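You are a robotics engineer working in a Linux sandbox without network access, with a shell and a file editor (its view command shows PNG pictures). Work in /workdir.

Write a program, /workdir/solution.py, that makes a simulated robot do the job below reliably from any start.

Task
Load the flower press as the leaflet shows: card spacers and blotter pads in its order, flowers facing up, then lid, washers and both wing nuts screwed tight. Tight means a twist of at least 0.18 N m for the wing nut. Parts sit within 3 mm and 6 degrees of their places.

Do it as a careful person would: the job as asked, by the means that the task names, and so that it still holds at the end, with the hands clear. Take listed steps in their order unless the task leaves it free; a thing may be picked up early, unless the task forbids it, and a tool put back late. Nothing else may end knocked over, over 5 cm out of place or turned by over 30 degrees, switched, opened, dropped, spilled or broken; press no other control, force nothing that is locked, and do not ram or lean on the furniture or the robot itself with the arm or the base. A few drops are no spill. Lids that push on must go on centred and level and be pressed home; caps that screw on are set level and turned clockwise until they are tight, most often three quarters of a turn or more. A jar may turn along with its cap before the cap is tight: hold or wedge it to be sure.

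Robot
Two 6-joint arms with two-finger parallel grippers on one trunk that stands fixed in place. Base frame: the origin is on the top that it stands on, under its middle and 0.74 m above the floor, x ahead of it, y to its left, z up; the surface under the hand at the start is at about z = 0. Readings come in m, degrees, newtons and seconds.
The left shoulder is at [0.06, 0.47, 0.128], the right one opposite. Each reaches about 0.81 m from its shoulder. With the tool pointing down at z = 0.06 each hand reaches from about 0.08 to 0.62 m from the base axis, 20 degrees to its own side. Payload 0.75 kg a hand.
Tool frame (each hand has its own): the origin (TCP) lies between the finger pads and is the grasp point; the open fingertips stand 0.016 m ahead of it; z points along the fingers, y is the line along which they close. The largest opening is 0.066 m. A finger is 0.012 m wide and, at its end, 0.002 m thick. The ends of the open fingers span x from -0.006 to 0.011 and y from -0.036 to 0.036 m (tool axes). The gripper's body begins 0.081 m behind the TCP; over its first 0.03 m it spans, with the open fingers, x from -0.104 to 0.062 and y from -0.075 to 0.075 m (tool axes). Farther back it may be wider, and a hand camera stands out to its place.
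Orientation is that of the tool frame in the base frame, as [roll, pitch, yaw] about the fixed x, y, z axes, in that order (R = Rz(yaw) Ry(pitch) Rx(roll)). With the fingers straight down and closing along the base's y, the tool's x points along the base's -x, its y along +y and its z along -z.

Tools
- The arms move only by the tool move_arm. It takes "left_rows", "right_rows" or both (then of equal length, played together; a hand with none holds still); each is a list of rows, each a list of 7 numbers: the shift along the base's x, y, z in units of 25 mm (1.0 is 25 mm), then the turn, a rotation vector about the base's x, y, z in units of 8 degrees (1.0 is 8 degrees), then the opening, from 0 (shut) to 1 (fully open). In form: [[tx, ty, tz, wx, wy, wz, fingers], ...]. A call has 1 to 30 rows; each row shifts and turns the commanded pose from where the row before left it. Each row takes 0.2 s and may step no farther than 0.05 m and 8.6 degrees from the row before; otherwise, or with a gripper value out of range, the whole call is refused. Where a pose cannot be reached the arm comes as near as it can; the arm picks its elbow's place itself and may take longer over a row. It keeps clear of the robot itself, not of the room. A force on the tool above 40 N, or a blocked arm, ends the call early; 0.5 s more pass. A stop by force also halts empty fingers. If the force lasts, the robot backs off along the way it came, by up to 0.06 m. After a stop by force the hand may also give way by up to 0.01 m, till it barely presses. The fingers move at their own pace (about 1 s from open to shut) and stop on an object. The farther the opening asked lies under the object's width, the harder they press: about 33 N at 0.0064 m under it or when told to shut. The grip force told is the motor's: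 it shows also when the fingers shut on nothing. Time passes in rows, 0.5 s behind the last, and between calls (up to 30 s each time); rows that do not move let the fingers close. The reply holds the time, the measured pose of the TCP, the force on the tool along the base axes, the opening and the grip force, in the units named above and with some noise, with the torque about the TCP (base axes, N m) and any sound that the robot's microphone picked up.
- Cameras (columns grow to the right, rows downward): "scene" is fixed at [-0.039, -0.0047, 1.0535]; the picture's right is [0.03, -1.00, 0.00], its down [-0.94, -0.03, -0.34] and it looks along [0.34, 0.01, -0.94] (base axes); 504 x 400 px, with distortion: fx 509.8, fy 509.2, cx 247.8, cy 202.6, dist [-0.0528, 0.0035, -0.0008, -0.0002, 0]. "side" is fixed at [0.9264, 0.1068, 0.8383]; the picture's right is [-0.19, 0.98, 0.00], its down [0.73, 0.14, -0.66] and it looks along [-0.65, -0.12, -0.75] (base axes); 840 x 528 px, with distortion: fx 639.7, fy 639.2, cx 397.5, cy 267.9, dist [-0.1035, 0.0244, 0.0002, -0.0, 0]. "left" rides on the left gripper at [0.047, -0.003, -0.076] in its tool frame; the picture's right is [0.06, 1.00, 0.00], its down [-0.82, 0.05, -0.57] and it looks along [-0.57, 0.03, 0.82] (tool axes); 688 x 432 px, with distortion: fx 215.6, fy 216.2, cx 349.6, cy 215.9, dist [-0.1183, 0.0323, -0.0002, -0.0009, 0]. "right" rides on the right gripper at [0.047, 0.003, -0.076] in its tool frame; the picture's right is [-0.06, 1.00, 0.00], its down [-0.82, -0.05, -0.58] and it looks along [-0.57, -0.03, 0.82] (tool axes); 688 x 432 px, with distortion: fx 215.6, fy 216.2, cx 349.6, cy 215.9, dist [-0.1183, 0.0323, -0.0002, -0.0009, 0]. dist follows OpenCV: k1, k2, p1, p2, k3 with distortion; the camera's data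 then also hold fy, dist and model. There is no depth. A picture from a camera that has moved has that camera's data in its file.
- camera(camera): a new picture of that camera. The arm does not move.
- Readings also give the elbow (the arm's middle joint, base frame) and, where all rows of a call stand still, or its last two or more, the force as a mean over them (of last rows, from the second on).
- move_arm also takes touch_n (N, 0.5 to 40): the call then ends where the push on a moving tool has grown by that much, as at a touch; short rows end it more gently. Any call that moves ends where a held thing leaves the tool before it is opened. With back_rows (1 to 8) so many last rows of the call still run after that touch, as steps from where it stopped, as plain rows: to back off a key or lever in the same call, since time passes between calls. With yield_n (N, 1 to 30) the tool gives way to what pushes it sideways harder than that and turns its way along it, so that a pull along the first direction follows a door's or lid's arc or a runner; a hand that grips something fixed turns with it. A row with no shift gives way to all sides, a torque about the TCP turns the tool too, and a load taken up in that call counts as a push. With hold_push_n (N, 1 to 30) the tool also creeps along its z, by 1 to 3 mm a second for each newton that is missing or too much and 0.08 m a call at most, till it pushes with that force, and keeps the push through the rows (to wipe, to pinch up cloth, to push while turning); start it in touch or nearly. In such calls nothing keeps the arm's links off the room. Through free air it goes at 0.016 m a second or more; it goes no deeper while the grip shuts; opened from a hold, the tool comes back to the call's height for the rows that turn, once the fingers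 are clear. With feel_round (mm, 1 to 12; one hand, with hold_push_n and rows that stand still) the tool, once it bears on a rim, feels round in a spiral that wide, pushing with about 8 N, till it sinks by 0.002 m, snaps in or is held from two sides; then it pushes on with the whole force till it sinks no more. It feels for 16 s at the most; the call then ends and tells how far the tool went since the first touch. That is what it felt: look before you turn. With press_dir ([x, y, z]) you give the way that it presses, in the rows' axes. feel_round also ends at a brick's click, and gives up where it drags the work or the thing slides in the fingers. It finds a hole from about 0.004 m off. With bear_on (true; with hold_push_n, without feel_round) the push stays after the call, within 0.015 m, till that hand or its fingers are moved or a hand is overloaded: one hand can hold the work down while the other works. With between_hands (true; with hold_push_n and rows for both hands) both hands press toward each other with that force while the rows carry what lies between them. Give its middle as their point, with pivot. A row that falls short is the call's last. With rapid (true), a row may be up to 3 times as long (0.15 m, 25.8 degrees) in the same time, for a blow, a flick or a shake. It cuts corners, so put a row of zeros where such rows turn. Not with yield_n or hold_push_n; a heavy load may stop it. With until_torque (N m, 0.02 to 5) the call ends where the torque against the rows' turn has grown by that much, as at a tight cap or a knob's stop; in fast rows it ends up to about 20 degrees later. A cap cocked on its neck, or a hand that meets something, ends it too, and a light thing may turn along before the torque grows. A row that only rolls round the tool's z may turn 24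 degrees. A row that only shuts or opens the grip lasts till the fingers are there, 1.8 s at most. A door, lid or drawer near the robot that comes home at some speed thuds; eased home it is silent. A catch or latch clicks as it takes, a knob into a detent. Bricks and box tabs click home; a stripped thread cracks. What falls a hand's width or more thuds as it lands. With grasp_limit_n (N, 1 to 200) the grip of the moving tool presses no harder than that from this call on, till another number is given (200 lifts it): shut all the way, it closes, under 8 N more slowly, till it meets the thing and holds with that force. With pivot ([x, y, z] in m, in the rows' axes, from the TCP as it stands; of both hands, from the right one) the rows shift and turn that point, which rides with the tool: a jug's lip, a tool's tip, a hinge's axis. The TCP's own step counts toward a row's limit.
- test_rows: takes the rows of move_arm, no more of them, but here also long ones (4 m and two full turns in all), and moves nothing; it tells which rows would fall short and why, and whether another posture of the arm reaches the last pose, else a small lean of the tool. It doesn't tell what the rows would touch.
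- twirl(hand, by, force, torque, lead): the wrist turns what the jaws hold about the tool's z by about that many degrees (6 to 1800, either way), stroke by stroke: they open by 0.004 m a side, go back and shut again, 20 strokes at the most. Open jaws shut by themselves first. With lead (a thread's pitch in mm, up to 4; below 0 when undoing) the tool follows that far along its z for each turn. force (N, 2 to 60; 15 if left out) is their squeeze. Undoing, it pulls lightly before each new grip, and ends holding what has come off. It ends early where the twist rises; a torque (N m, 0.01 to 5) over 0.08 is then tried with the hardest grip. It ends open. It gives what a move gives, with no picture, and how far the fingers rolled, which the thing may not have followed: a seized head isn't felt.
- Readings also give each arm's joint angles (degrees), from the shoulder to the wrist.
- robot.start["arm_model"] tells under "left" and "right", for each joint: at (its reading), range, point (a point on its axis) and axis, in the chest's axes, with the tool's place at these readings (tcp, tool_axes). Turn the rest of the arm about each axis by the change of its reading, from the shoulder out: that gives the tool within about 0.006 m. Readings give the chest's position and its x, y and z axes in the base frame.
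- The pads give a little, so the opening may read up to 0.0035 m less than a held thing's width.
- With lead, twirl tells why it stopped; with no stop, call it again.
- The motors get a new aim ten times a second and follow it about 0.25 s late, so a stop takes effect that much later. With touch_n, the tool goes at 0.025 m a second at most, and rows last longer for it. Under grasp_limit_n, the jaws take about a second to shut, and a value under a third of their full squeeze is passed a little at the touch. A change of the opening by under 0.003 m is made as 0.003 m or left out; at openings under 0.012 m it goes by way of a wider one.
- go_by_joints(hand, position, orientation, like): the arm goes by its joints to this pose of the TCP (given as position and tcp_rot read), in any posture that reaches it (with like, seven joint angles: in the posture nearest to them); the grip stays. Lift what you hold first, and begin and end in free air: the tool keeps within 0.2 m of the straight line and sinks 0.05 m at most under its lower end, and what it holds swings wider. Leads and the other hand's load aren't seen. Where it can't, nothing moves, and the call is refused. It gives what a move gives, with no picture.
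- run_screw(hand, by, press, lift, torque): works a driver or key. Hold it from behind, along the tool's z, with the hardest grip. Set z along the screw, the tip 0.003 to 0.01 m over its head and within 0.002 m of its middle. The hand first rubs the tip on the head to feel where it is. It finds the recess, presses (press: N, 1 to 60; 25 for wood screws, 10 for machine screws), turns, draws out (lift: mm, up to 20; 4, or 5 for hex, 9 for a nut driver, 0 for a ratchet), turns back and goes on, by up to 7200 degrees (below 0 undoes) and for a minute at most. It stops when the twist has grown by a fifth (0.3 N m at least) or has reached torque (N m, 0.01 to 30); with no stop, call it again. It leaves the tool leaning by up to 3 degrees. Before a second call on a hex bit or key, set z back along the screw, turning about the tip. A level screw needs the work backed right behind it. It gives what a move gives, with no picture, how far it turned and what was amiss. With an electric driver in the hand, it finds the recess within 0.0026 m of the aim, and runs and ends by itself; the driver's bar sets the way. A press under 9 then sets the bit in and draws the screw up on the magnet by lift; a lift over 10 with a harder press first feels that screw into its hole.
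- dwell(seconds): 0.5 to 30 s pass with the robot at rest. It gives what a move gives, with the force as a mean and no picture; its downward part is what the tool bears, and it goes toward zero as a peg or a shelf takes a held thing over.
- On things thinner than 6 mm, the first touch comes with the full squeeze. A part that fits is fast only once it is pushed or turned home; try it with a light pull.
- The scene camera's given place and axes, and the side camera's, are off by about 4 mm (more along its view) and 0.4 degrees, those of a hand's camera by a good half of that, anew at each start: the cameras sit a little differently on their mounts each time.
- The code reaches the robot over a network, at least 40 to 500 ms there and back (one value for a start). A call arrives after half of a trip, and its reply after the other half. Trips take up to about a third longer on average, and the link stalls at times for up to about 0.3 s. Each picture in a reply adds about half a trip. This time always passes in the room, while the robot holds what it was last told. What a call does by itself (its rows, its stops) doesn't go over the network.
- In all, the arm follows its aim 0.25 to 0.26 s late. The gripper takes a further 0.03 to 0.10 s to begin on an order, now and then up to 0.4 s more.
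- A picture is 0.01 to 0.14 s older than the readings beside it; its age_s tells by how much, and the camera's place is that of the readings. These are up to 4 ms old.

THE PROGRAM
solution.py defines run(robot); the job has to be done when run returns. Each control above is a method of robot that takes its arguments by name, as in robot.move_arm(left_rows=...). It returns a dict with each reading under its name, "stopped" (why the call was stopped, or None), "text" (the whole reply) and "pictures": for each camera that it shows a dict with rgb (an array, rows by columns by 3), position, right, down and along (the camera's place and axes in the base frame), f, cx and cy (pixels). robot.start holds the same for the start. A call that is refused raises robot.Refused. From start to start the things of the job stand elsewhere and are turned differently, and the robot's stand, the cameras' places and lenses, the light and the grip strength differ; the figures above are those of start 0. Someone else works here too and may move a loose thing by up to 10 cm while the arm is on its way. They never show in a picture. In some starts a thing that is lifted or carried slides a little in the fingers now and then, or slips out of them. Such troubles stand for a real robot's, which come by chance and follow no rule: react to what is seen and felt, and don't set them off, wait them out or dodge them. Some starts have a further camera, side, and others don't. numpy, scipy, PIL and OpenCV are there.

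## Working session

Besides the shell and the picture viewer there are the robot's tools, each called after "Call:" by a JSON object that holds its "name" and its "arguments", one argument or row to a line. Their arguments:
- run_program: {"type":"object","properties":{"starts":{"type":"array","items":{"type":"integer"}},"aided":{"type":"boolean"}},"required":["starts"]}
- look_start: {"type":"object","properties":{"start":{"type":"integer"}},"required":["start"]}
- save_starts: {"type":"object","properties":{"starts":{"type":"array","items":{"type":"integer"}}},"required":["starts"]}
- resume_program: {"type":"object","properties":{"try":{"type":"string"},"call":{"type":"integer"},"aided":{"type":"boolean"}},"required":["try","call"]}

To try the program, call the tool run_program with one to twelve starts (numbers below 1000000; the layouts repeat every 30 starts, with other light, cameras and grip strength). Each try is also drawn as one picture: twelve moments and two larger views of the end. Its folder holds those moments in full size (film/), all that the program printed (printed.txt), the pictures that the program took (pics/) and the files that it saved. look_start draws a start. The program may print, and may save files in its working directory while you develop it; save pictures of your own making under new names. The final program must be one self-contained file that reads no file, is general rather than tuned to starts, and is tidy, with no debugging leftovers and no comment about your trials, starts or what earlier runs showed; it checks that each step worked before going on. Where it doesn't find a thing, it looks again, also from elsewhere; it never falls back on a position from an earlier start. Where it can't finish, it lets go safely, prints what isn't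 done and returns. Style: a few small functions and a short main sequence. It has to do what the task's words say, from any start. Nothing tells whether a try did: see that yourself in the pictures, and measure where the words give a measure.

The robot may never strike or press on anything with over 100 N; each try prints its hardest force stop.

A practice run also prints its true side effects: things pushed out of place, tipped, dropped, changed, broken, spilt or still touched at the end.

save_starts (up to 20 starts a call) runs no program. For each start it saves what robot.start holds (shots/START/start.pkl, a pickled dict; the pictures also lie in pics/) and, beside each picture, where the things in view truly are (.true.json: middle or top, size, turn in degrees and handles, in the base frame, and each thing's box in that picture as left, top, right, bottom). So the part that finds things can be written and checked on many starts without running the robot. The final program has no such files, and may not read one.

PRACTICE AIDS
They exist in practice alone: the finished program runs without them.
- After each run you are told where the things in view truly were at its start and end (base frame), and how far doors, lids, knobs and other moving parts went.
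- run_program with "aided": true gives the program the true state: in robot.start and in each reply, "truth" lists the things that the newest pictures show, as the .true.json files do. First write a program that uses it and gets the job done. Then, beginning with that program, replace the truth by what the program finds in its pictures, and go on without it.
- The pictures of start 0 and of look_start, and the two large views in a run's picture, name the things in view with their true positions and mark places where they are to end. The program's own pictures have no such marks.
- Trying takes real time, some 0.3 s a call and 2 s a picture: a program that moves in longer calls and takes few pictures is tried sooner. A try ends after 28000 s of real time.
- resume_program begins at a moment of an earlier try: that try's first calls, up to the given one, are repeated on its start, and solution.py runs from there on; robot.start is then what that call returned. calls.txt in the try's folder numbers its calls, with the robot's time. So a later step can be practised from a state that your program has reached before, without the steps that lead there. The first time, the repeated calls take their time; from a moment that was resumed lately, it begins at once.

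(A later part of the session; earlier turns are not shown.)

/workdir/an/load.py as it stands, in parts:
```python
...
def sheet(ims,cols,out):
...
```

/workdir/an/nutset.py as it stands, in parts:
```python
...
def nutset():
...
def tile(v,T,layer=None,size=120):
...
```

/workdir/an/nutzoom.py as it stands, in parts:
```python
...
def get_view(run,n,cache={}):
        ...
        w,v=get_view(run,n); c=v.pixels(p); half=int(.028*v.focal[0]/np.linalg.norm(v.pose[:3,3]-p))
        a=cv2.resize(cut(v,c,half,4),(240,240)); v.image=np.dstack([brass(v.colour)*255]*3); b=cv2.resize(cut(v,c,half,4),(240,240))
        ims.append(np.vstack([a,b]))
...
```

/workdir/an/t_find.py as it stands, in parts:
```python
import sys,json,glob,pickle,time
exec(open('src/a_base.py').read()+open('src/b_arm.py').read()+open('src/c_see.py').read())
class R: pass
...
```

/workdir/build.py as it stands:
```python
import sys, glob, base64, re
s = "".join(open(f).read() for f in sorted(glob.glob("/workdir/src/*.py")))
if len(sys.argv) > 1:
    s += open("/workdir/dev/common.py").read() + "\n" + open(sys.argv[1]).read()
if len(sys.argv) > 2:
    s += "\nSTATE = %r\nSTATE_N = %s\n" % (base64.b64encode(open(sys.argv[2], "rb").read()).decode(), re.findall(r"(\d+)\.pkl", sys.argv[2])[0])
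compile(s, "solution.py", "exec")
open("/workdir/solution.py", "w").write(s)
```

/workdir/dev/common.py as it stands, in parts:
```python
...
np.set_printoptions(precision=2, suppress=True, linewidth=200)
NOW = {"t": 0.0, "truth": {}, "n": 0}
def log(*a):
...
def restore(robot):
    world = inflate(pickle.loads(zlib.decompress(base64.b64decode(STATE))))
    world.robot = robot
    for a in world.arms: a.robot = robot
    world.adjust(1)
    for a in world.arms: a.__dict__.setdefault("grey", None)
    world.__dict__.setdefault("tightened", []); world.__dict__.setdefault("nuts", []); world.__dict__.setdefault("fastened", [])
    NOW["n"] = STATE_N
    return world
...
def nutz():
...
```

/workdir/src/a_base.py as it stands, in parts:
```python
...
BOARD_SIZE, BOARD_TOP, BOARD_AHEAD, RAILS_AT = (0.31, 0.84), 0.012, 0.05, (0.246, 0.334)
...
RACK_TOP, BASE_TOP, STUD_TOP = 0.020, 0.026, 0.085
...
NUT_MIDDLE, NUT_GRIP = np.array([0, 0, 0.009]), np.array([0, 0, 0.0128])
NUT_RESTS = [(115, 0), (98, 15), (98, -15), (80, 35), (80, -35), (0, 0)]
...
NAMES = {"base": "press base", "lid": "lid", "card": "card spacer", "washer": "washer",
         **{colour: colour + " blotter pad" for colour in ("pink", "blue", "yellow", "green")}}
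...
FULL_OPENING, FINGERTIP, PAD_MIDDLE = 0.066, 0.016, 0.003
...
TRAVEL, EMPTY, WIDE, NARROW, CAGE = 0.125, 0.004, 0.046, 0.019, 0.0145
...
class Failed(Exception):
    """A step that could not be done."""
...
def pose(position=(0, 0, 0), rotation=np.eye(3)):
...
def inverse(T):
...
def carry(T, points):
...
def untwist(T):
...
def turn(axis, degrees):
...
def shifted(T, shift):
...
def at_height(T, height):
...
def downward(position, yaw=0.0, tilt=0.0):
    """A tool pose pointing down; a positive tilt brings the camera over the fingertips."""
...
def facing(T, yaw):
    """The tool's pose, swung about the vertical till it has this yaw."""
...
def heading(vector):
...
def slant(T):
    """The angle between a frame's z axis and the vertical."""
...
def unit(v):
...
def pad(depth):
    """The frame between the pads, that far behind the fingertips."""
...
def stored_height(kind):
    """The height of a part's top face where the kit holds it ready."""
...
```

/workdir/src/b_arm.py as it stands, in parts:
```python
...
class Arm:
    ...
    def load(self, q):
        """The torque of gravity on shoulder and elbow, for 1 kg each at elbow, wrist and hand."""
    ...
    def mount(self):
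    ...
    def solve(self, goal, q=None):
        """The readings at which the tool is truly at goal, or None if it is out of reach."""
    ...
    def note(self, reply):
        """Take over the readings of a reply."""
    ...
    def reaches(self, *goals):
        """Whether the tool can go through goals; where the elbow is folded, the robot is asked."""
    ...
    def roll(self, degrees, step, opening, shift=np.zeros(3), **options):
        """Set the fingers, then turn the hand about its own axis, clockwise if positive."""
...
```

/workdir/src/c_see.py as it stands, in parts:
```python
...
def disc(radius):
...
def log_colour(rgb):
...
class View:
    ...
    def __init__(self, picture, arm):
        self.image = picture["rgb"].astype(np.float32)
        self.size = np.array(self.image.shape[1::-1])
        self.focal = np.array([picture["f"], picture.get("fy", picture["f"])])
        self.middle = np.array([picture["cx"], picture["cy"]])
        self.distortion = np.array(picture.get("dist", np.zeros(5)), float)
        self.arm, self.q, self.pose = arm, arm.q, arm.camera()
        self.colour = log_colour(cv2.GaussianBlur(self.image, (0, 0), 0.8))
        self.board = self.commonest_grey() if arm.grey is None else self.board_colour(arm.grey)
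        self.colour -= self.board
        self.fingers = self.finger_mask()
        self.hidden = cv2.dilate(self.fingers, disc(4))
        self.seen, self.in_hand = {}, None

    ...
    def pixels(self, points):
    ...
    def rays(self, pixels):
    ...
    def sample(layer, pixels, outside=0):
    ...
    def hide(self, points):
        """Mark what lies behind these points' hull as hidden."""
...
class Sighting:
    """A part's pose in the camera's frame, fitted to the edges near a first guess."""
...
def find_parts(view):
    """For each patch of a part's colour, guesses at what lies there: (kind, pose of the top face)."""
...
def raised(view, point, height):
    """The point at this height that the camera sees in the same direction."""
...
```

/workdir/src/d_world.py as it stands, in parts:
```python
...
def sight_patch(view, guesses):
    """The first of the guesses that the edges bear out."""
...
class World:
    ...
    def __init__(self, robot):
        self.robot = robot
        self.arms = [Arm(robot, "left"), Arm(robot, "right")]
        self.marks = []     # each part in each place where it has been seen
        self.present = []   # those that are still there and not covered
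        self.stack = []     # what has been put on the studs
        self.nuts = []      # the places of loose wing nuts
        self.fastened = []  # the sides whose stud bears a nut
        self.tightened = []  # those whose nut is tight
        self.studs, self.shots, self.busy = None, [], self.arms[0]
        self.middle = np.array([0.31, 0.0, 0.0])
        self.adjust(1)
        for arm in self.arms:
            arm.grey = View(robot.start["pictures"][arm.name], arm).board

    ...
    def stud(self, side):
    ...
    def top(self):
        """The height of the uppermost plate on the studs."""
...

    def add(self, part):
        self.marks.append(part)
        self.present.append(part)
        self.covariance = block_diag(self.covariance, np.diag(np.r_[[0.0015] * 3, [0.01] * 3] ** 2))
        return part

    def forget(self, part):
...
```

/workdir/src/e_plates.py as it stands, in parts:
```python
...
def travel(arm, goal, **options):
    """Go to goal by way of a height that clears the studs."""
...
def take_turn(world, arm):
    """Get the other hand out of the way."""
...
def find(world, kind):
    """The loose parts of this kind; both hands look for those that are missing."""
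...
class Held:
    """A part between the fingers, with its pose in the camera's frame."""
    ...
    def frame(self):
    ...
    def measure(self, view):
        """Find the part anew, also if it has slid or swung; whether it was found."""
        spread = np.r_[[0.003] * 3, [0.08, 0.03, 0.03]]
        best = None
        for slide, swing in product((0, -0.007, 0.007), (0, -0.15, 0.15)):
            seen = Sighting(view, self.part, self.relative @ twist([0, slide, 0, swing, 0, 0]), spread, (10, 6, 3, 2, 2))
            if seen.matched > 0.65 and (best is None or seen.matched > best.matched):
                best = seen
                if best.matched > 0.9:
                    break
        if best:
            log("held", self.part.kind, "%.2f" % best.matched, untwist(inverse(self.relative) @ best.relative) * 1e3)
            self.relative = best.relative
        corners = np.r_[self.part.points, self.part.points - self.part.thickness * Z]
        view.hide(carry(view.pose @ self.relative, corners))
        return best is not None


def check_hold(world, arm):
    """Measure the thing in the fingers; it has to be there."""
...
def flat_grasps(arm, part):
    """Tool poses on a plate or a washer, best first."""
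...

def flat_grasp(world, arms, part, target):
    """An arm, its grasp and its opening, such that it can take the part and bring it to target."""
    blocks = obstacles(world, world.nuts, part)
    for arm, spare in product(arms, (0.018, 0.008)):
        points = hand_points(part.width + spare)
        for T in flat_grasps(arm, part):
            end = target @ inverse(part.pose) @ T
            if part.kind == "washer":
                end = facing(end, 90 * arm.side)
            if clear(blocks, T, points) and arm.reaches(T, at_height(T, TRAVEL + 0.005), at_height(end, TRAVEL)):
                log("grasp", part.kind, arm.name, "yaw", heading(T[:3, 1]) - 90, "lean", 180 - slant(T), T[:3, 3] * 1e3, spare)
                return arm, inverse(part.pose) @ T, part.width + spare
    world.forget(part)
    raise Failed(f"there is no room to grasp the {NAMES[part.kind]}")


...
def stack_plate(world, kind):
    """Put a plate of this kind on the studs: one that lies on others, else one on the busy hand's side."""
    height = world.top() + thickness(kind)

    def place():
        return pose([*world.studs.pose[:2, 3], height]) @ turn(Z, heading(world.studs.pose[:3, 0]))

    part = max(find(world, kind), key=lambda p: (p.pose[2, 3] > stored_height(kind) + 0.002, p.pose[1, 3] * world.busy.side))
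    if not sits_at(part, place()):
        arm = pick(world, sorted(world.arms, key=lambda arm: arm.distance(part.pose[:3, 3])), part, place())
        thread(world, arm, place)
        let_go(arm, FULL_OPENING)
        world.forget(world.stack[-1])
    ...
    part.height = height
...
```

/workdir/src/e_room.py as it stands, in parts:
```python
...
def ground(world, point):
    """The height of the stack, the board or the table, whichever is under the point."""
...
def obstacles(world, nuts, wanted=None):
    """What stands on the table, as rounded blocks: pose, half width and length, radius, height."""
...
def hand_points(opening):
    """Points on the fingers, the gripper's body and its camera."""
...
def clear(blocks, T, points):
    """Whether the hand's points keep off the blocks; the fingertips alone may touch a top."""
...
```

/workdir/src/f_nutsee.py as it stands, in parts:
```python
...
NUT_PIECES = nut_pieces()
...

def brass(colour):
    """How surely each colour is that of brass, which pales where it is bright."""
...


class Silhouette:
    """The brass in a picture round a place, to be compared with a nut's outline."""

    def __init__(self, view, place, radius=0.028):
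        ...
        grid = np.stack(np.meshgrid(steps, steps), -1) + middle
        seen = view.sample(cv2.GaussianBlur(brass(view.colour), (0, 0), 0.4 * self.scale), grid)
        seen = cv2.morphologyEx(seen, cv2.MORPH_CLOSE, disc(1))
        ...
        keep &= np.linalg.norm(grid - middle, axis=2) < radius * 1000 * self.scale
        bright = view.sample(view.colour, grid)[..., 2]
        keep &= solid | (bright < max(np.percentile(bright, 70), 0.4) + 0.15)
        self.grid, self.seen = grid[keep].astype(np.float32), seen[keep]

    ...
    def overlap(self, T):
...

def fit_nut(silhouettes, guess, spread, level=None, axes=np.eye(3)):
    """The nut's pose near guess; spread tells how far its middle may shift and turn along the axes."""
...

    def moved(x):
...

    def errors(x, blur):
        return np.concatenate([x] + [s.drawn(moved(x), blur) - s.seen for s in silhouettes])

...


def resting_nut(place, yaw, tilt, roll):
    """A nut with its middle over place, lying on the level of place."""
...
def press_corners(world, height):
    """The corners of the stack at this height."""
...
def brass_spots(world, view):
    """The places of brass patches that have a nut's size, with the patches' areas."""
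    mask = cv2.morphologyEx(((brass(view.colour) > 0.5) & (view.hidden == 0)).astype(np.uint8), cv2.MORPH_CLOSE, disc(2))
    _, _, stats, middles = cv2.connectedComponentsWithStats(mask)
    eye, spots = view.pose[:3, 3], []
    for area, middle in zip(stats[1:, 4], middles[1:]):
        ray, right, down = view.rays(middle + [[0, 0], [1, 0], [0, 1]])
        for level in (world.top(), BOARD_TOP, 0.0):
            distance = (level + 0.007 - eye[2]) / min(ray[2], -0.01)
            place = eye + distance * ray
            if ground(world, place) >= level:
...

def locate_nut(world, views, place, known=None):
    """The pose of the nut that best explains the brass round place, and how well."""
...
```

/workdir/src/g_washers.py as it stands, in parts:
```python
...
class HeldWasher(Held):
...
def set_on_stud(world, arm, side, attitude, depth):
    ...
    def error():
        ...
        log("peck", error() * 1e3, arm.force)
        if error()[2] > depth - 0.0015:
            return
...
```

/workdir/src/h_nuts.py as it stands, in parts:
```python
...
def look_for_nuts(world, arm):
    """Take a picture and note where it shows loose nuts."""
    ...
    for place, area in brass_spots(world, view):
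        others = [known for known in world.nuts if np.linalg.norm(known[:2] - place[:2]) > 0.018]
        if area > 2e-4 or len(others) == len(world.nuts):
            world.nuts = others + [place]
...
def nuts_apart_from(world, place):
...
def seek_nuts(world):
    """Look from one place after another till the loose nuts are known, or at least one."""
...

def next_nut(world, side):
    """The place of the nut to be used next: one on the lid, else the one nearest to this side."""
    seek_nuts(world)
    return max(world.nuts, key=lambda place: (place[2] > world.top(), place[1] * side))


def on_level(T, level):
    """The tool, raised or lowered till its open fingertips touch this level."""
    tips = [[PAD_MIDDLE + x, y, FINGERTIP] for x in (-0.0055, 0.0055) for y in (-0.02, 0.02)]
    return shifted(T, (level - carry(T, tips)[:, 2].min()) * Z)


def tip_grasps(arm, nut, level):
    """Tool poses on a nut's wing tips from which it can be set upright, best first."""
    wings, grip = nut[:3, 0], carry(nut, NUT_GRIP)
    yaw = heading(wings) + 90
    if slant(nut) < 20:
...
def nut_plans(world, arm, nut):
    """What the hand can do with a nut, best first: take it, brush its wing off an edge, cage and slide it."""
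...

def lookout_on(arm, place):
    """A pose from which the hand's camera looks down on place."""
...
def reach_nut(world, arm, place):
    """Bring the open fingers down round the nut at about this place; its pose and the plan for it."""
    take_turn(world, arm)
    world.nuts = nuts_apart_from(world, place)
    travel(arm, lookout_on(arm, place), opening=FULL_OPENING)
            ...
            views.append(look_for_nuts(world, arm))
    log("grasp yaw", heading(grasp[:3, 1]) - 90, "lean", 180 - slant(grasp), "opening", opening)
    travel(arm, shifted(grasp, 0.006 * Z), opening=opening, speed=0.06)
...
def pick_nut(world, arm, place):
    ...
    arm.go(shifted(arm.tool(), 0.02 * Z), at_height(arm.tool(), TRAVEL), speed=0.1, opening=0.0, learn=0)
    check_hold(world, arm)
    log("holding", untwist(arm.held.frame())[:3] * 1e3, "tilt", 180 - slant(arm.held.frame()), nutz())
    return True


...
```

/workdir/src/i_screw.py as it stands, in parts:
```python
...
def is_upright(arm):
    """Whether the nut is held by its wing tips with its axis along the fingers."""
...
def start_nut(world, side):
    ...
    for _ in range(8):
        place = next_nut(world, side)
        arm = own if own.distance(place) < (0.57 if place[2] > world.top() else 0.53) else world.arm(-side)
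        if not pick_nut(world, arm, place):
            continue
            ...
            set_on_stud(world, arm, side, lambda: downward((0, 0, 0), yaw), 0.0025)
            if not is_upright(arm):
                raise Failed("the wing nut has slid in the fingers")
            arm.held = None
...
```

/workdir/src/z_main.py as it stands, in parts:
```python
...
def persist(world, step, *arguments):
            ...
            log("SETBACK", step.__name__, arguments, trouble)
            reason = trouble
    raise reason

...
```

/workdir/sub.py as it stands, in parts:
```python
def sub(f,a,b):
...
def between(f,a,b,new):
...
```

```bash
cd /workdir; cp -r src src_bak_ctx7; sed -i 's/NOW = {"t": 0.0,/NOW = {"log": [], "t": 0.0,/' dev/common.py; python3 - <<'E'
from sub import *
sub('src/c_see.py','''        self.colour = log_colour(cv2.GaussianBlur(self.image, (0, 0), 0.8))
''','''        smooth = cv2.GaussianBlur(self.image, (0, 0), 0.8)
        self.colour, self.exposure = log_colour(smooth), smooth / np.maximum(smooth.max((0, 1)), 220)
''')
between('src/f_nutsee.py','def brass(colour):','class Silhouette:','''def brass(view):
    """How surely each pixel shows brass, which pales where it is bright."""
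    red, blue, _ = np.moveaxis(view.colour, -1, 0)
    least_red = np.where(view.exposure[..., 0] > 0.85, -0.06, 0.16)
    return np.clip((-blue - 1.2 * red - 0.28) / 0.2, 0, 1) * (red > least_red)


def glare(view):
    """The pixels that are too bright to have a colour, as on a wing that mirrors a lamp."""
    return cv2.dilate((view.exposure[..., 1] > 0.93).astype(np.uint8), disc(1))


''')
sub('src/f_nutsee.py','brass(view.colour), (0, 0), 0.4','brass(view), (0, 0), 0.4')
sub('src/f_nutsee.py','''        bright = view.sample(view.colour, grid)[..., 2]
        keep &= solid | (bright < max(np.percentile(bright, 70), 0.4) + 0.15)
''','''        keep &= solid | (view.sample(glare(view), grid) == 0)
''')
sub('src/f_nutsee.py','''    mask = cv2.morphologyEx(((brass(view.colour) > 0.5) & (view.hidden == 0)).astype(np.uint8), cv2.MORPH_CLOSE, disc(2))
    _, _, stats, middles = cv2.connectedComponentsWithStats(mask)
    eye, spots = view.pose[:3, 3], []
''','''    eye, spots = view.pose[:3, 3], []
    near = disc(round(0.003 * view.focal[0] / eye[2]))
    mask = ((brass(view) > 0.5) & (view.hidden == 0)).astype(np.uint8)
    mask = cv2.morphologyEx(mask, cv2.MORPH_CLOSE, near) | (cv2.dilate(mask, near) & glare(view))
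    _, _, stats, middles = cv2.connectedComponentsWithStats(mask)
''')
E
cat sub.py; sed -i 's/brass(v.colour)/brass(v)/' an/nutzoom.py; python3 build.py dev/full2.py
cat > an/nuteval.py <<'E'
exec(open('/workdir/an/nutset.py').read())
np.set_printoptions(precision=1,suppress=True)
tot=miss=0; ims=[]
for d,w,vs in nutset():
    T=d['T']; p=carry(T,NUT_MIDDLE)
    if d['run'].endswith('210') and d['truth']['yaw']==-90 or d['run'].endswith('14') and d['truth']['yaw']==77: continue
    out=[]
    for v in vs[:6]:
        sp=[(s,a) for s,a in brass_spots(w,v) if np.linalg.norm((s-p)[:2])<.02]; tot+=1
        o=Silhouette(v,p).overlap(T)
        if len(sp)!=1: out.append('%d:spots%d'%(v.n,len(sp)))
        if not sp: continue
        N,fit=locate_nut(w,[v],max(sp,key=lambda s:s[1])[0])
        e=np.linalg.norm((carry(N,NUT_MIDDLE)-p)[:2])*1e3; ax=np.degrees(np.arccos(np.clip(N[:3,2]@T[:3,2],-1,1))); wi=np.degrees(np.arccos(np.clip(abs(N[:3,0]@T[:3,0]),0,1)))
        if e>3 or ax>15 or wi>15 or fit<.7:
            out.append('%d:o%.2f f%.2f e%.0f a%.0f w%.0f'%(v.n,o,fit,e,ax,wi)); miss+=1
            ims.append(np.vstack([tile(v,T),tile(v,T,np.dstack([brass(v)*255,brass(v)*255,glare(v)*255]))]))
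    if out: print(d['run'][5:],d['truth']['tilt'],' | '.join(out),flush=True)
print(miss,tot); sheet(ims[:48],12,'/workdir/m.png')
E
time python3 an/nuteval.py
```

```text
def sub(f,a,b):
    f='/workdir/'+f; s=open(f).read(); assert s.count(a)>=1,(f,a); open(f,'w').write(s.replace(a,b,1))
def between(f,a,b,new):
    f='/workdir/'+f; s=open(f).read(); i=s.index(a); j=s.index(b,i) if b else len(s); open(f,'w').write(s[:i]+new+s[j:])
021_start11 98 390:o0.83 f0.84 e1 a1 w20
021_start11 98 368:spots0 | 371:spots0 | 380:spots0 | 416:o0.66 f0.66 e2 a11 w10
021_start17 98 469:o0.57 f0.70 e3 a35 w33 | 479:o0.81 f0.83 e0 a4 w17
021_start17 98 473:spots0
021_start21 115 456:o0.72 f0.72 e1 a20 w14
021_start27 98 499:o0.82 f0.83 e1 a9 w28
021_start3 115 439:spots0
021_start3 98 406:o0.88 f0.90 e1 a7 w16
021_start4 98 409:o0.76 f0.78 e1 a15 w11
021_start6 115 437:o0.69 f0.69 e2 a21 w16 | 459:o0.69 f0.70 e3 a3 w3
021_start6 115 437:o0.78 f0.78 e0 a17 w13
026_start210 98 366:o0.70 f0.75 e4 a43 w29 | 527:o0.79 f0.79 e1 a11 w31
026_start212 115 395:o0.77 f0.78 e0 a16 w10 | 402:o0.66 f0.67 e0 a19 w20 | 405:o0.71 f0.72 e0 a18 w12
026_start212 98 537:spots0 | 545:spots0 | 559:o0.58 f0.60 e0 a1 w3
026_start217 85 519:o0.90 f0.89 e1 a10 w36
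026_start217 98 399:o0.69 f0.65 e3 a98 w38
026_start222 98 371:o0.80 f0.90 e2 a16 w20 | 374:o0.79 f0.87 e1 a17 w19 | 385:o0.83 f0.90 e1 a17 w32 | 392:spots2 | 400:spots2 | 406:spots2 | 406:o0.77 f0.86 e1 a8 w31
026_start226 98 432:spots2 | 432:o0.73 f0.74 e1 a4 w26 | 436:spots0 | 444:o0.62 f0.52 e8 a94 w39 | 448:spots2 | 448:o0.69 f0.70 e0 a5 w26 | 452:spots0 | 460:o0.58 f0.50 e6 a94 w38
026_start230 115 437:o0.76 f0.76 e1 a16 w13 | 445:o0.80 f0.82 e0 a16 w13
026_start232 98 448:o0.79 f0.80 e0 a6 w20
026_start234 115 395:o0.64 f0.68 e0 a2 w2 | 402:o0.66 f0.71 e0 a13 w17 | 405:spots0 | 413:spots0 | 419:o0.37 f0.45 e5 a113 w34
026_start234 98 607:o0.78 f0.77 e1 a16 w45
026_start235 84 402:o0.82 f0.85 e0 a12 w41 | 410:o0.77 f0.80 e0 a11 w40 | 465:o0.73 f0.77 e0 a11 w42
026_start8 98 579:o0.83 f0.84 e1 a3 w30
38 183
real	2m49.029s
user	4m11.389s
sys	0m0.670s
```

View /workdir/m.png

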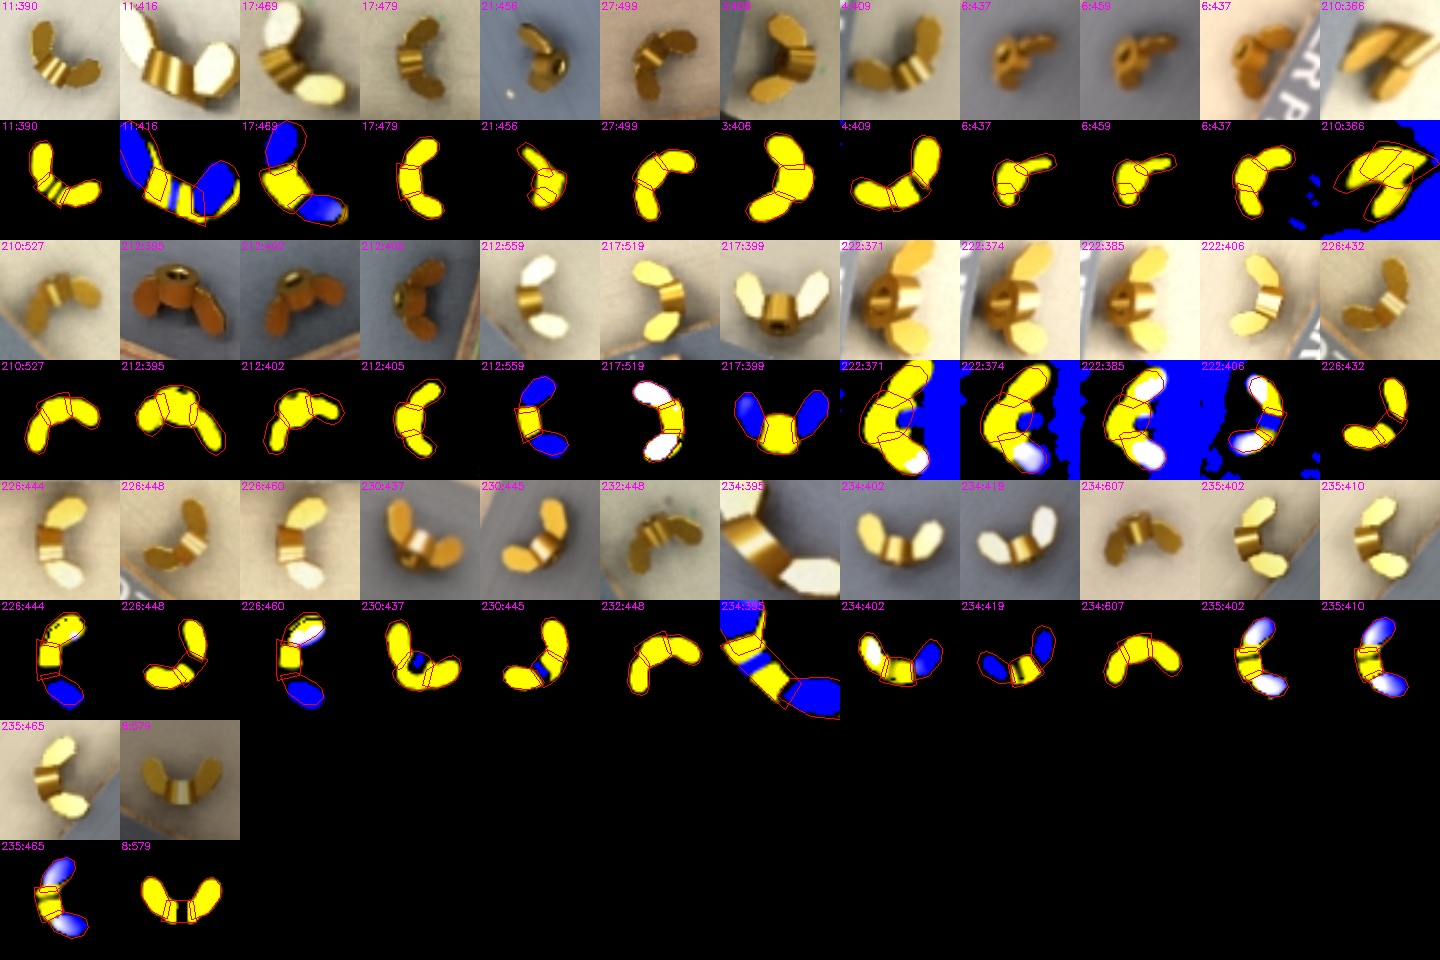

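```bash
cd /workdir; ls -la solution.py m.png; grep -n "def glare" solution.py; grep -n "def brass_spots" -A22 solution.py
```

```text
-rw-r--r-- 1 agent agent 705287 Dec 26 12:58 m.png
-rw-r--r-- 1 agent agent  97943 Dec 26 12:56 solution.py
1243:def glare(view):
1322:def brass_spots(world, view):
1323-    """The places of brass patches that have a nut's size, with the patches' areas."""
1324-    eye, spots = view.pose[:3, 3], []
1325-    near = disc(round(0.003 * view.focal[0] / eye[2]))
1326-    mask = ((brass(view) > 0.5) & (view.hidden == 0)).astype(np.uint8)
1327-    mask = cv2.morphologyEx(mask, cv2.MORPH_CLOSE, near) | (cv2.dilate(mask, near) & glare(view))
1328-    _, _, stats, middles = cv2.connectedComponentsWithStats(mask)
1329-    for area, middle in zip(stats[1:, 4], middles[1:]):
1330-        ray, right, down = view.rays(middle + [[0, 0], [1, 0], [0, 1]])
1331-        for level in (world.top(), BOARD_TOP, 0.0):
1332-            distance = (level + 0.007 - eye[2]) / min(ray[2], -0.01)
1333-            place = eye + distance * ray
1334-            if ground(world, place) >= level:
1335-                break
1336-        area = area * np.linalg.norm(np.cross(right - ray, down - ray)) * distance ** 2
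1337-        in_reach = -0.3 < place[0] - world.middle[0] < 0.2 and abs(place[1]) < 0.6
1338-        if in_reach and ray[2] < -0.5 and 1e-4 < area < 9e-4 and ground(world, place) < level + 0.02:
1339-            spots.append((place, area))
1340-    return spots
1341-
1342-
1343-def locate_nut(world, views, place, known=None):
1344-    """The pose of the nut that best explains the brass round place, and how well."""
```

```bash
cd /workdir; python3 - <<'E'
from sub import *
between('src/f_nutsee.py','def glare(view):','def fit_nut(','''def glare(view):
    """The pixels that are too bright to have a colour, as on a wing that mirrors a lamp."""
    return cv2.dilate((view.exposure[..., 1] > 0.92).astype(np.uint8), disc(1))


class Silhouette:
    """The brass in a picture round a place, to be compared with a nut's outline. Glare tells nothing."""

    def __init__(self, view, place, radius=28):
        self.view = view
        self.scale = view.focal[0] / np.linalg.norm(view.pose[:3, 3] - place) * 0.001
        millimetres = np.stack(np.meshgrid(*[np.arange(-radius, radius + 1)] * 2), -1)
        grid = view.pixels(place) + self.scale * millimetres
        seen = view.sample(cv2.GaussianBlur(brass(view), (0, 0), 0.4 * self.scale), grid)
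        seen = cv2.morphologyEx(seen, cv2.MORPH_CLOSE, disc(1))
        solid = binary_fill_holes(seen > 0.5)
        seen[cv2.erode(solid.astype(np.uint8), disc(1)) > 0] = 1
        self.known = (view.sample(view.hidden, grid, 1) == 0) & (np.linalg.norm(millimetres, axis=2) < radius)
        self.known &= solid | (cv2.dilate(view.sample(glare(view), grid), disc(1)) == 0)
        self.whole, self.evidence = grid.astype(np.float32), np.float32((2 * seen - 1) * self.known)
        self.grid, self.seen = self.whole[self.known], seen[self.known]

    def drawn(self, T, blur=0.35, grid=None):
        """How far a nut at T covers each pixel."""
        grid, distance = self.grid if grid is None else grid, np.inf
        for piece in NUT_PIECES:
            hull = cv2.convexHull(self.view.pixels(carry(T, piece)).astype(np.float32))[:, 0]
            normals = unit((np.roll(hull, -1, 0) - hull)[:, ::-1] * np.float32([1, -1]))
            distance = np.minimum(distance, (grid @ normals.T - (hull * normals).sum(1)).max(-1))
        return 0.5 - 0.5 * np.tanh(distance / (2 * blur * self.scale))

    def overlap(self, T):
        drawn = self.drawn(T)
        return np.minimum(drawn, self.seen).sum() / max(np.maximum(drawn, self.seen).sum(), 30)

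    def aligned(self, T, reach=11):
        """The nut, shifted level to where its outline covers the most brass and the least else."""
        outline = np.float32(self.drawn(T, grid=self.whole))
        scores = cv2.matchTemplate(np.pad(self.evidence, reach), outline, cv2.TM_CCORR)
        middle = carry(T, NUT_MIDDLE)
        ray = self.view.rays(self.view.pixels(middle) + self.scale * (np.array(cv2.minMaxLoc(scores)[3]) - reach))[0]
        return shifted(T, raised(self.view, self.view.pose[:3, 3] + ray, middle[2]) - middle)


''')
between('src/f_nutsee.py','def brass_spots(','','''def brass_spots(world, view):
    """The places of brass patches that may be nuts, with the patches' areas, the largest last."""
    eye, spots = view.pose[:3, 3], []
    near = disc(round(0.004 * view.focal[0] / eye[2]))
    mask = cv2.morphologyEx(((brass(view) > 0.5) & (view.hidden == 0)).astype(np.uint8), cv2.MORPH_CLOSE, near)
    _, labels, stats, middles = cv2.connectedComponentsWithStats(mask)
    glaring = np.unique(labels[cv2.dilate(glare(view), near) > 0])
    for label in range(1, len(stats)):
        ray, right, down = view.rays(middles[label] + [[0, 0], [1, 0], [0, 1]])
        for level in (world.top(), BOARD_TOP, 0.0):
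            distance = (level + 0.007 - eye[2]) / min(ray[2], -0.01)
            place = eye + distance * ray
            if ground(world, place) >= level:
                break
        area = stats[label, 4] * np.linalg.norm(np.cross(right - ray, down - ray)) * distance ** 2
        in_reach = -0.3 < place[0] - world.middle[0] < 0.2 and abs(place[1]) < 0.6 and ray[2] < -0.5
        if in_reach and (3e-5 if label in glaring else 1e-4) < area < 9e-4 and ground(world, place) < level + 0.02:
            spots.append((place, area))
    return sorted(spots, key=lambda spot: spot[1])


def locate_nut(world, views, place, known=None):
    """The pose of the nut that best explains the brass round place, and its overlap in each view."""
    place = np.r_[place[:2], ground(world, place)]
    silhouettes = [Silhouette(view, place + 0.007 * Z) for view in views]
    clearest = max(silhouettes, key=lambda silhouette: silhouette.seen.sum())
    guesses = [clearest.aligned(resting_nut(place, yaw, *rest)) for rest in NUT_RESTS for yaw in range(0, 360, 20)]
    guesses = sorted(guesses, key=lambda T: -sum(s.overlap(T) for s in silhouettes))[:4]
    guesses = guesses if known is None else [known] + guesses[:3]
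    spread = np.array([0.004, 0.004, 0.0003, 0.05, 0.05, 0.3])
    nut = max((fit_nut(silhouettes, T, spread, place[2]) for T in guesses), key=lambda found: found[1])[0]
    if slant(nut) < 12:
        upright = resting_nut(np.r_[carry(nut, NUT_MIDDLE)[:2], place[2]], heading(nut[:3, 0]), 0, 0)
        nut = fit_nut(silhouettes, upright, spread * [1, 1, 1, 0.05, 0.05, 1], place[2])[0]
    return nut, np.array([silhouette.overlap(nut) for silhouette in silhouettes])
''')
sub('an/nuteval.py','[0])\n        e=','[0]); fit=fit.mean()\n        e=')
sub('an/nuteval.py','e>3 or ax>15 or wi>15 or fit<.7','e>3 or ax>25 or wi>50 or fit<.68')
E
python3 build.py dev/full2.py; time python3 an/nuteval.py
```

```text
021_start11 98 368:o0.53 f0.56 e2 a15 w4 | 371:o0.51 f0.59 e3 a13 w1 | 380:o0.47 f0.57 e3 a11 w2
021_start17 98 469:o0.66 f0.74 e2 a34 w34
021_start17 98 473:o0.52 f0.64 e3 a8 w10
021_start3 115 439:spots0
026_start210 98 366:o0.72 f0.76 e3 a44 w31
026_start212 115 402:o0.66 f0.67 e0 a20 w21
026_start234 115 413:o0.54 f0.58 e0 a15 w9 | 419:o0.52 f0.51 e0 a2 w5
9 183
real	2m48.465s
user	4m10.497s
sys	0m0.527s
```

```bash
cd /workdir; cat > /tmp/a.py <<'E'
exec(open('/workdir/an/nutset.py').read())
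ims=[]
for d,w,vs in nutset():
    for v in vs:
        if v.tag in '11:368 11:371 11:380 17:473 234:413 234:419 212:402 226:436 212:537 222:392'.split():
            s=Silhouette(v,carry(d['T'],NUT_MIDDLE)); o=s.overlap(d['T'])
            if o>.85: continue
            im=np.dstack([s.drawn(d['T'],grid=s.whole)*255,(s.evidence+1)/2*s.known*255,~s.known*160]).astype(np.uint8)
            im=cv2.resize(im,(140,140),interpolation=cv2.INTER_NEAREST); cv2.putText(im,'%.2f'%o,(1,12),0,.4,(255,255,255))
            ims.append(np.vstack([tile(v,d['T'],size=140),im]))
sheet(ims,10,'/workdir/m.png')
E
python3 /tmp/a.py
```

```text
(no output)
```

View /workdir/m.png

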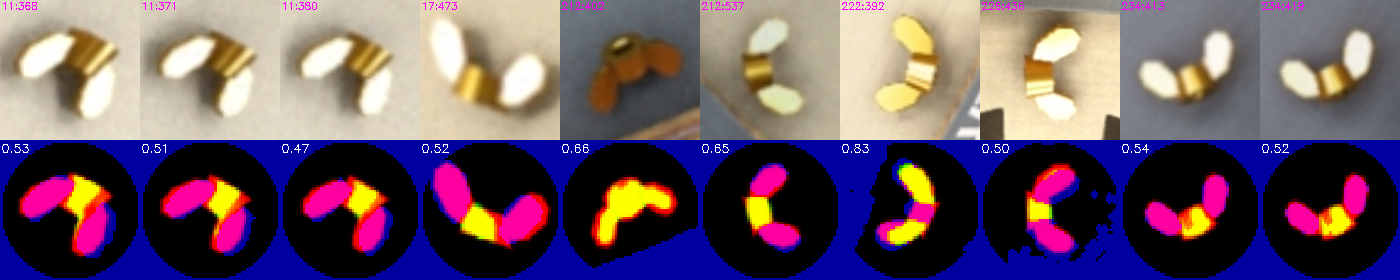

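```bash
cd /workdir; python3 - <<'E'
from sub import *
between('src/f_nutsee.py','class Silhouette:','def fit_nut(','''class Silhouette:
    """The brass in a picture round a place, to be compared with a nut's outline. Glare may be either."""

    def __init__(self, view, place, radius=28):
        self.view = view
        self.scale = view.focal[0] / np.linalg.norm(view.pose[:3, 3] - place) * 0.001
        millimetres = np.stack(np.meshgrid(*[np.arange(-radius, radius + 1)] * 2), -1)
        self.grid = np.float32(view.pixels(place) + self.scale * millimetres)
        seen = view.sample(cv2.GaussianBlur(brass(view), (0, 0), 0.4 * self.scale), self.grid)
        seen = cv2.morphologyEx(seen, cv2.MORPH_CLOSE, disc(1))
        solid = binary_fill_holes(seen > 0.5)
        seen[cv2.erode(solid.astype(np.uint8), disc(1)) > 0] = 1
        in_sight = (view.sample(view.hidden, self.grid, 1) == 0) & (np.linalg.norm(millimetres, axis=2) < radius)
        self.glaring = in_sight & ~solid & (cv2.dilate(view.sample(glare(view), self.grid), disc(1)) > 0)
        self.known = in_sight & ~self.glaring
        self.seen = seen * self.known

    def drawn(self, T, blur=0.35):
        """How far a nut at T covers each pixel."""
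        distance = np.inf
        for piece in NUT_PIECES:
            hull = cv2.convexHull(self.view.pixels(carry(T, piece)).astype(np.float32))[:, 0]
            normals = unit((np.roll(hull, -1, 0) - hull)[:, ::-1] * np.float32([1, -1]))
            beyond = normals @ self.grid.reshape(-1, 2).T - (hull * normals).sum(1, keepdims=True)
            distance = np.minimum(distance, beyond.max(0))
        return 0.5 - 0.5 * np.tanh(distance.reshape(self.seen.shape) / (2 * blur * self.scale))

    def overlap(self, T):
        """The share of the outline and the brass that they have in common."""
        drawn = self.drawn(T)
        both, either = np.minimum(drawn, self.seen).sum(), np.maximum(drawn, self.seen)[self.known].sum()
        shining = min(drawn[self.glaring].sum(), 2 * both)
        return (both + shining) / max(either + shining, 30)

    def aligned(self, T, reach=11):
        """The nut, shifted level to where its outline covers the most brass and the least else."""
        evidence = np.pad(np.float32(2 * self.seen - self.known), reach)
        best = cv2.minMaxLoc(cv2.matchTemplate(evidence, np.float32(self.drawn(T)), cv2.TM_CCORR))[3]
        view, middle = self.view, carry(T, NUT_MIDDLE)
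        ray = view.rays(view.pixels(middle) + self.scale * (np.array(best) - reach))[0]
        return shifted(T, raised(view, view.pose[:3, 3] + ray, middle[2]) - middle)


''')
sub('src/f_nutsee.py','[s.drawn(moved(x), blur) - s.seen for s in silhouettes]','[(s.drawn(moved(x), blur) - s.seen)[s.known] for s in silhouettes]')
E
python3 build.py dev/full2.py
cat > an/nuteval2.py <<'E'
exec(open('/workdir/an/nutset.py').read())
import itertools
np.set_printoptions(precision=2,suppress=True)
R=[]
for d,w,vs in nutset():
    T=d['T']; p=carry(T,NUT_MIDDLE)
    if d['run'].endswith('210') and d['truth']['yaw']==-90 or d['run'].endswith('14') and d['truth']['yaw']==77: continue
    vs=[v for v in vs if v.tag!='3:439']
    rays=[unit(p-v.pose[:3,3]) for v in vs]; gl=[Silhouette(v,p).seen.sum() for v in vs]
    pairs=[(gl[i]+gl[j],i,j,np.degrees(np.arccos(rays[i]@rays[j]))) for i,j in itertools.combinations(range(len(vs)),2) if rays[i]@rays[j]<np.cos(np.radians(12))]
    for _,i,j,ang in sorted(pairs)[:2]:
        sp=[s for s,a in brass_spots(w,vs[j]) if np.linalg.norm((s-p)[:2])<.02]
        t0=time.process_time(); N,fit=locate_nut(w,[vs[i],vs[j]],sp[-1] if sp else p); t0=time.process_time()-t0
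        e=np.linalg.norm((carry(N,NUT_MIDDLE)-p)[:2])*1e3; ax=np.degrees(np.arccos(np.clip(N[:3,2]@T[:3,2],-1,1))); wi=np.degrees(np.arccos(np.clip(abs(N[:3,0]@T[:3,0]),0,1)))
        R.append((e,ax,wi,fit.min(),t0))
        if e>2 or ax>12 or wi>15 or fit.min()<.68: print(vs[i].tag,vs[j].n,d['truth']['tilt'],'%.0f e%.1f a%.0f w%.0f'%(ang,e,ax,wi),fit,flush=True)
print(len(R),np.median(R,0))
E
time python3 an/nuteval2.py
```

```text
17:469 479 98 39 e0.3 a4 w15 [0.86 0.82]
6:425 437 115 13 e0.8 a3 w3 [0.91 0.66]
6:425 459 115 14 e0.7 a3 w3 [0.91 0.66]
212:402 405 115 17 e0.0 a18 w10 [0.65 0.71]
212:405 409 115 16 e0.2 a16 w8 [0.72 0.77]
226:448 452 98 34 e0.9 a4 w24 [0.7  0.89]
72 [0.24 2.1  2.17 0.83 1.13]
real	1m19.975s
user	1m58.586s
sys	0m0.475s
```

```bash
cd /workdir; cat > /tmp/a.py <<'E'
__name__='x'
exec(open('/workdir/an/nutzoom.py').read())
np.set_printoptions(precision=2,suppress=True)
calls,views,start=pickle.load(open('runs/026_start225/calls.pkl','rb'))
for n0,n1,n2 in ((130,137,140),(155,162,165)):
    w,v=get_view('026_start225',n0); a=v.arm
    c=[s for s in (sight_patch(v,g) for g in find_parts(v)) if s and s.part.kind=='card']; c=min(c,key=lambda s:np.linalg.norm(s.relative[:3,3])).part
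    a.note(calls[n0+2][2]); h=Held(a,c)
    for n in (n1,n2):
        w,v=get_view('026_start225',n)
        s=Sighting(v,h.part,h.relative,np.r_[[0.003] * 3, [0.08, 0.03, 0.03]],(10,6,3,2,2)); print(n,np.array(s.shares),untwist(inverse(h.relative)@s.relative)*1e3); h.relative=s.relative
E
python3 /tmp/a.py; cat runs/02[16]*/log.txt | grep -E "\] held [a-z]+ 0" | awk '{print $4, int($5*10)/10}' | sort | uniq -c | awk '{printf "%s %s:%s  ",$2,$3,$1}'
```

```text
137 [1.   2.46 0.9  0.87] [ 0.58 -0.96  0.58 11.23 11.16  1.26]
140 [1.   2.39 0.97 0.47] [  0.05   0.55  -0.35 -12.93  -2.64   0.72]
162 [1.   2.46 0.81 0.8 ] [ 1.04 -1.    0.29  9.1  -2.96 -0.58]
165 [1.   2.39 0.95 0.53] [  0.02   0.58  -0.22 -12.22  -4.73  -0.27]
blue 0.8:2  blue 0.9:44  card 0.6:4  card 0.7:3  card 0.8:66  card 0.9:257  green 0.8:10  green 0.9:51  lid 0.7:2  lid 0.8:12  lid 0.9:45  pink 0.8:1  pink 0.9:52  washer 0.3:21  washer 0.4:66  washer 0.5:1  yellow 0.9:53  
```

```bash
cd /workdir; python3 - <<'E'
from sub import *
# --- held plates
sub('src/e_plates.py','''            if seen.matched > 0.65 and (best is None or seen.matched > best.matched):''','''            if seen.matched > (best.matched + 0.05 if best else 0.35):''')
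# --- failures remembered
sub('src/d_world.py','''        self.studs, self.shots, self.busy = None, [], self.arms[0]
''','''        self.aim, self.mishaps = None, []  # the arm and place of the latest pick, and of those that went wrong
        self.studs, self.shots, self.busy = None, [], self.arms[0]
''')
sub('src/d_world.py','''    def add(self, part):''','''    def failures(self, place, arm=None):
        """How often a pick from this place has gone wrong, so that the next one can be another."""
        return sum(arm in (None, by) and np.linalg.norm(where[:2] - place[:2]) < 0.015 for by, where in self.mishaps)

    def add(self, part):''')
sub('src/z_main.py','''            reason = trouble
''','''            world.mishaps += [world.aim] if world.aim else []
            reason = trouble
        finally:
            world.aim = None
''')
between('src/e_plates.py','def flat_grasp(world','    take_turn(world, arm)\n    travel(arm, shifted(part.pose','''def flat_plans(world, arms, part, target):
    """An arm, its grasp and its opening, such that it can take the part and bring it to target."""
    blocks = obstacles(world, world.nuts, part)
    for arm, spare in product(arms, (0.018, 0.008)):
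        points = hand_points(part.width + spare)
        for T in flat_grasps(arm, part):
            end = target @ inverse(part.pose) @ T
            if part.kind == "washer":
                end = facing(end, 90 * arm.side)
            if clear(blocks, T, points) and arm.reaches(T, at_height(T, TRAVEL + 0.005), at_height(end, TRAVEL)):
                yield arm, inverse(part.pose) @ T, part.width + spare


def pick(world, arms, part, target):
    """Take a plate or a washer where it lies; the arm that holds it."""
    world.aim = None, part.pose[:3, 3]
    plans = list(islice(flat_plans(world, arms, part, target), world.failures(part.pose[:3, 3]) + 1))
    if not plans:
        world.forget(part)
        raise Failed(f"there is no room to grasp the {NAMES[part.kind]}")
    arm, grasp, opening = plans[-1]
    log("grasp", part.kind, arm.name, "yaw", heading((part.pose @ grasp)[:3, 1]) - 90, "lean", 180 - slant(part.pose @ grasp), part.pose[:3, 3] * 1e3, opening)
''')
sub('src/e_plates.py','''    part = max(find(world, kind), key=lambda p: (p.pose[2, 3] > stored_height(kind) + 0.002, p.pose[1, 3] * world.busy.side))
''','''    def urgency(part):
        place = part.pose[:3, 3]
        return -(world.failures(place) // 2), place[2] > stored_height(kind) + 0.002, place[1] * world.busy.side

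    part = max(find(world, kind), key=urgency)
''')
# --- nuts
between('src/h_nuts.py','def next_nut(','def on_level(','''def next_nut(world, side):
    """The nut for this side's stud and the arm to take it: one on the lid, else the nearest, unless it has failed."""
    def merit(choice):
        arm, place = choice
        on_lid = place[2] > world.top()
        far = arm.distance(place) > (0.57 if on_lid else 0.53)
        return -far - world.failures(place, arm) // 2, on_lid, place[1] * side, arm.side * side

    seek_nuts(world)
    choices = [(arm, place) for arm, place in product(world.arms, world.nuts) if arm.distance(place) < 0.62]
    if not choices:
        raise Failed("no wing nut is within reach")
    return max(choices, key=merit)


''')
between('src/h_nuts.py','def lookout_on(','    log("grasp yaw"','''def lookouts_on(world, arm, place):
    """Poses from which the hand's camera has a free view down on place, the steepest first."""
    blocks, away = obstacles(world, []), heading(np.array([0.33, 0.25 * arm.side, 0]) - place)
    stands = (0.0, 10), (0.05, 18), (0.09, 22), (0.13, 26), (0.16, 30)
    for (distance, tilt), swing, yaw in product(stands, (0, 50, -50), (0, 50, -50)):
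        spot = np.r_[place[:2], TRAVEL + 0.005] + carry(turn(Z, away + swing), distance * X)
        T = downward(spot, away + swing + yaw, tilt)
        q, sight = arm.solve(T), np.linspace(place, (T @ arm.mount())[:3, 3], 15)
        if q is not None and q[2] < np.radians(140) and clear(blocks, T, hand_points(FULL_OPENING)):
            if all(ground(world, point) < point[2] for point in sight):
                yield T


def sight_nut(world, arm, place):
    """Look at a nut from two directions, since glare may blind one; the views, and where the nut is now."""
    lookouts = list(lookouts_on(world, arm, place))[2 * world.failures(place, arm):]
    if not lookouts:
        raise Failed(f"the {arm.name} hand cannot look at a wing nut")
    eyes = [(T @ arm.mount())[:3, 3] for T in lookouts]
    other = np.argmax([min(np.linalg.norm(eye - eyes[0]), 0.08) for eye in eyes])
    world.nuts, views = nuts_apart_from(world, place), []
    for T in (lookouts[other], lookouts[0]):
        travel(arm, T, opening=FULL_OPENING)
        views.append(look_for_nuts(world, arm))
    near = [other for other in world.nuts if np.linalg.norm(other[:2] - place[:2]) < 0.035]
    if not near:
        raise Failed("the wing nut is not where it was")
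    return views, min(near, key=lambda other: np.linalg.norm(other - place))


def reach_nut(world, arm, place):
    """Bring the open fingers down round the nut at about this place; its pose and the plan for it."""
    world.aim, nut = (arm, place), None
    take_turn(world, arm)
    views, place = sight_nut(world, arm, place)
    for height in (0.04, 0.014, None):
        nut, fits = locate_nut(world, views, place, nut)
        place = carry(nut, NUT_MIDDLE)
        log("nut", place * 1e3, "tilt", slant(nut), "axis", heading(nut[:3, 2]), "roll", np.degrees(np.arcsin(nut[2, 0])), "fit", fits, nutz())
        if np.median(fits) < 0.6 or fits[-1] < 0.45:
            raise Failed("the wing nut cannot be made out")
        grasp, opening, slide = next(nut_plans(world, arm, nut))
        if height:
            travel(arm, at_height(grasp, min(grasp[2, 3] + height, TRAVEL)), opening=opening, speed=0.12)
            views.append(look_for_nuts(world, arm))
''')
sub('src/h_nuts.py','''        others = [known for known in world.nuts if np.linalg.norm(known[:2] - place[:2]) > 0.018]
''','''        others = nuts_apart_from(world, place)
''')
sub('src/h_nuts.py','place[:2]) > 0.018]','place[:2]) > 0.023]')
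sub('src/i_screw.py','''        place = next_nut(world, side)
        arm = own if own.distance(place) < (0.57 if place[2] > world.top() else 0.53) else world.arm(-side)
''','''        arm, place = next_nut(world, side)
''')
sub('src/i_screw.py','''0.0025)
            if not is_upright(arm):''','''0.0025)
            check_hold(world, arm)
            log("set on", (arm.held.pose()[:3, 3] - world.stud(side)) * 1e3, slant(arm.held.frame()))
            if not is_upright(arm) or arm.held.pose()[2, 3] > STUD_TOP - 0.0003:''')
sub('src/g_washers.py','''        if error()[2] > depth - 0.0015:''','''        if error()[2] > depth - 0.0015 and np.linalg.norm(error()[:2]) < 0.0018:''')
sub('src/f_nutsee.py','''    silhouettes = [Silhouette(view, place + 0.007 * Z) for view in views]
''','''    for view in views if place[2] < world.top() else ():
        view.hide(press_corners(world, world.top()))
    silhouettes = [Silhouette(view, place + 0.007 * Z) for view in views]
''')
sub('dev/common.py','''    world.__dict__.setdefault("tightened", []);''','''    world.__dict__.setdefault("mishaps", []); world.aim = None
    world.__dict__.setdefault("tightened", []);''')
E
python3 build.py dev/full2.py; grep -h "\] peck" runs/02[16]*/log.txt | wc -l;  for f in runs/02[16]*/log.txt; do sed -n '/STEP stack_washer/,/STEP nut_order/p' $f | grep -B1 -E "placed washer|SETBACK" | grep peck; done | cut -d' ' -f3- | cut -d']' -f1 | tr -s ' ' | sed 's/peck//' | tr '\n' ' '
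```

```text
112
 [ 0.12 -0.07 6.04  [0.13 0.04 6.1   [-0.01 0.22 5.76  [-0.24 -0.13 5.59  [0.18 0.03 5.88  [-0.04 0.06 4.98  [-1.31 -0.05 6.12  [ 0.33 -0.99 5.45  [-0.22 -0.36 6.27  [-0.42 0.33 6.31  [-0.37 -0.01 6.34  [0.39 0.24 5.98  [-0.13 0.53 5.46  [0.61 0.03 6.05  [-0.72 -0.23 5.57  [ 0.43 -0.18 6.49  [-0.07 -0.36 6.28  [-0.01 0.17 6.03  [-0.81 0.14 6.56  [ 0.21 -0.86 6.78  [ 0.07 -0.19 6.11  [ 1. -0.9 5.87  [ 0.13 -0.4 5.06  [-0.19 -0.26 5.66  [0.12 0.38 6.14  [0.7 0.55 5.71  [-0.05 0.18 6.98  [-0.02 0.07 4.9   [ 0.06 -0.19 6.04  [ 0.26 -0.07 5.08  [-0.32 -0.09 5.71  [0.66 0.46 4.42  [-0.35 0.08 6.01  [-0.25 -0.09 6.12  [ 0.48 -0.24 5.8   [-0.8 -0.22 6.06  [ 0.76 -0.27 6.77  [-0.12 0.09 6.16  [ 0.25 -0.62 5.25  [ 0.5 -0.19 6.7   [-0.57 -0.85 5.77  [-0.07 0.08 5.53  [-0.04 -0.44 5.23  [-0.33 -0.49 6.47 
```

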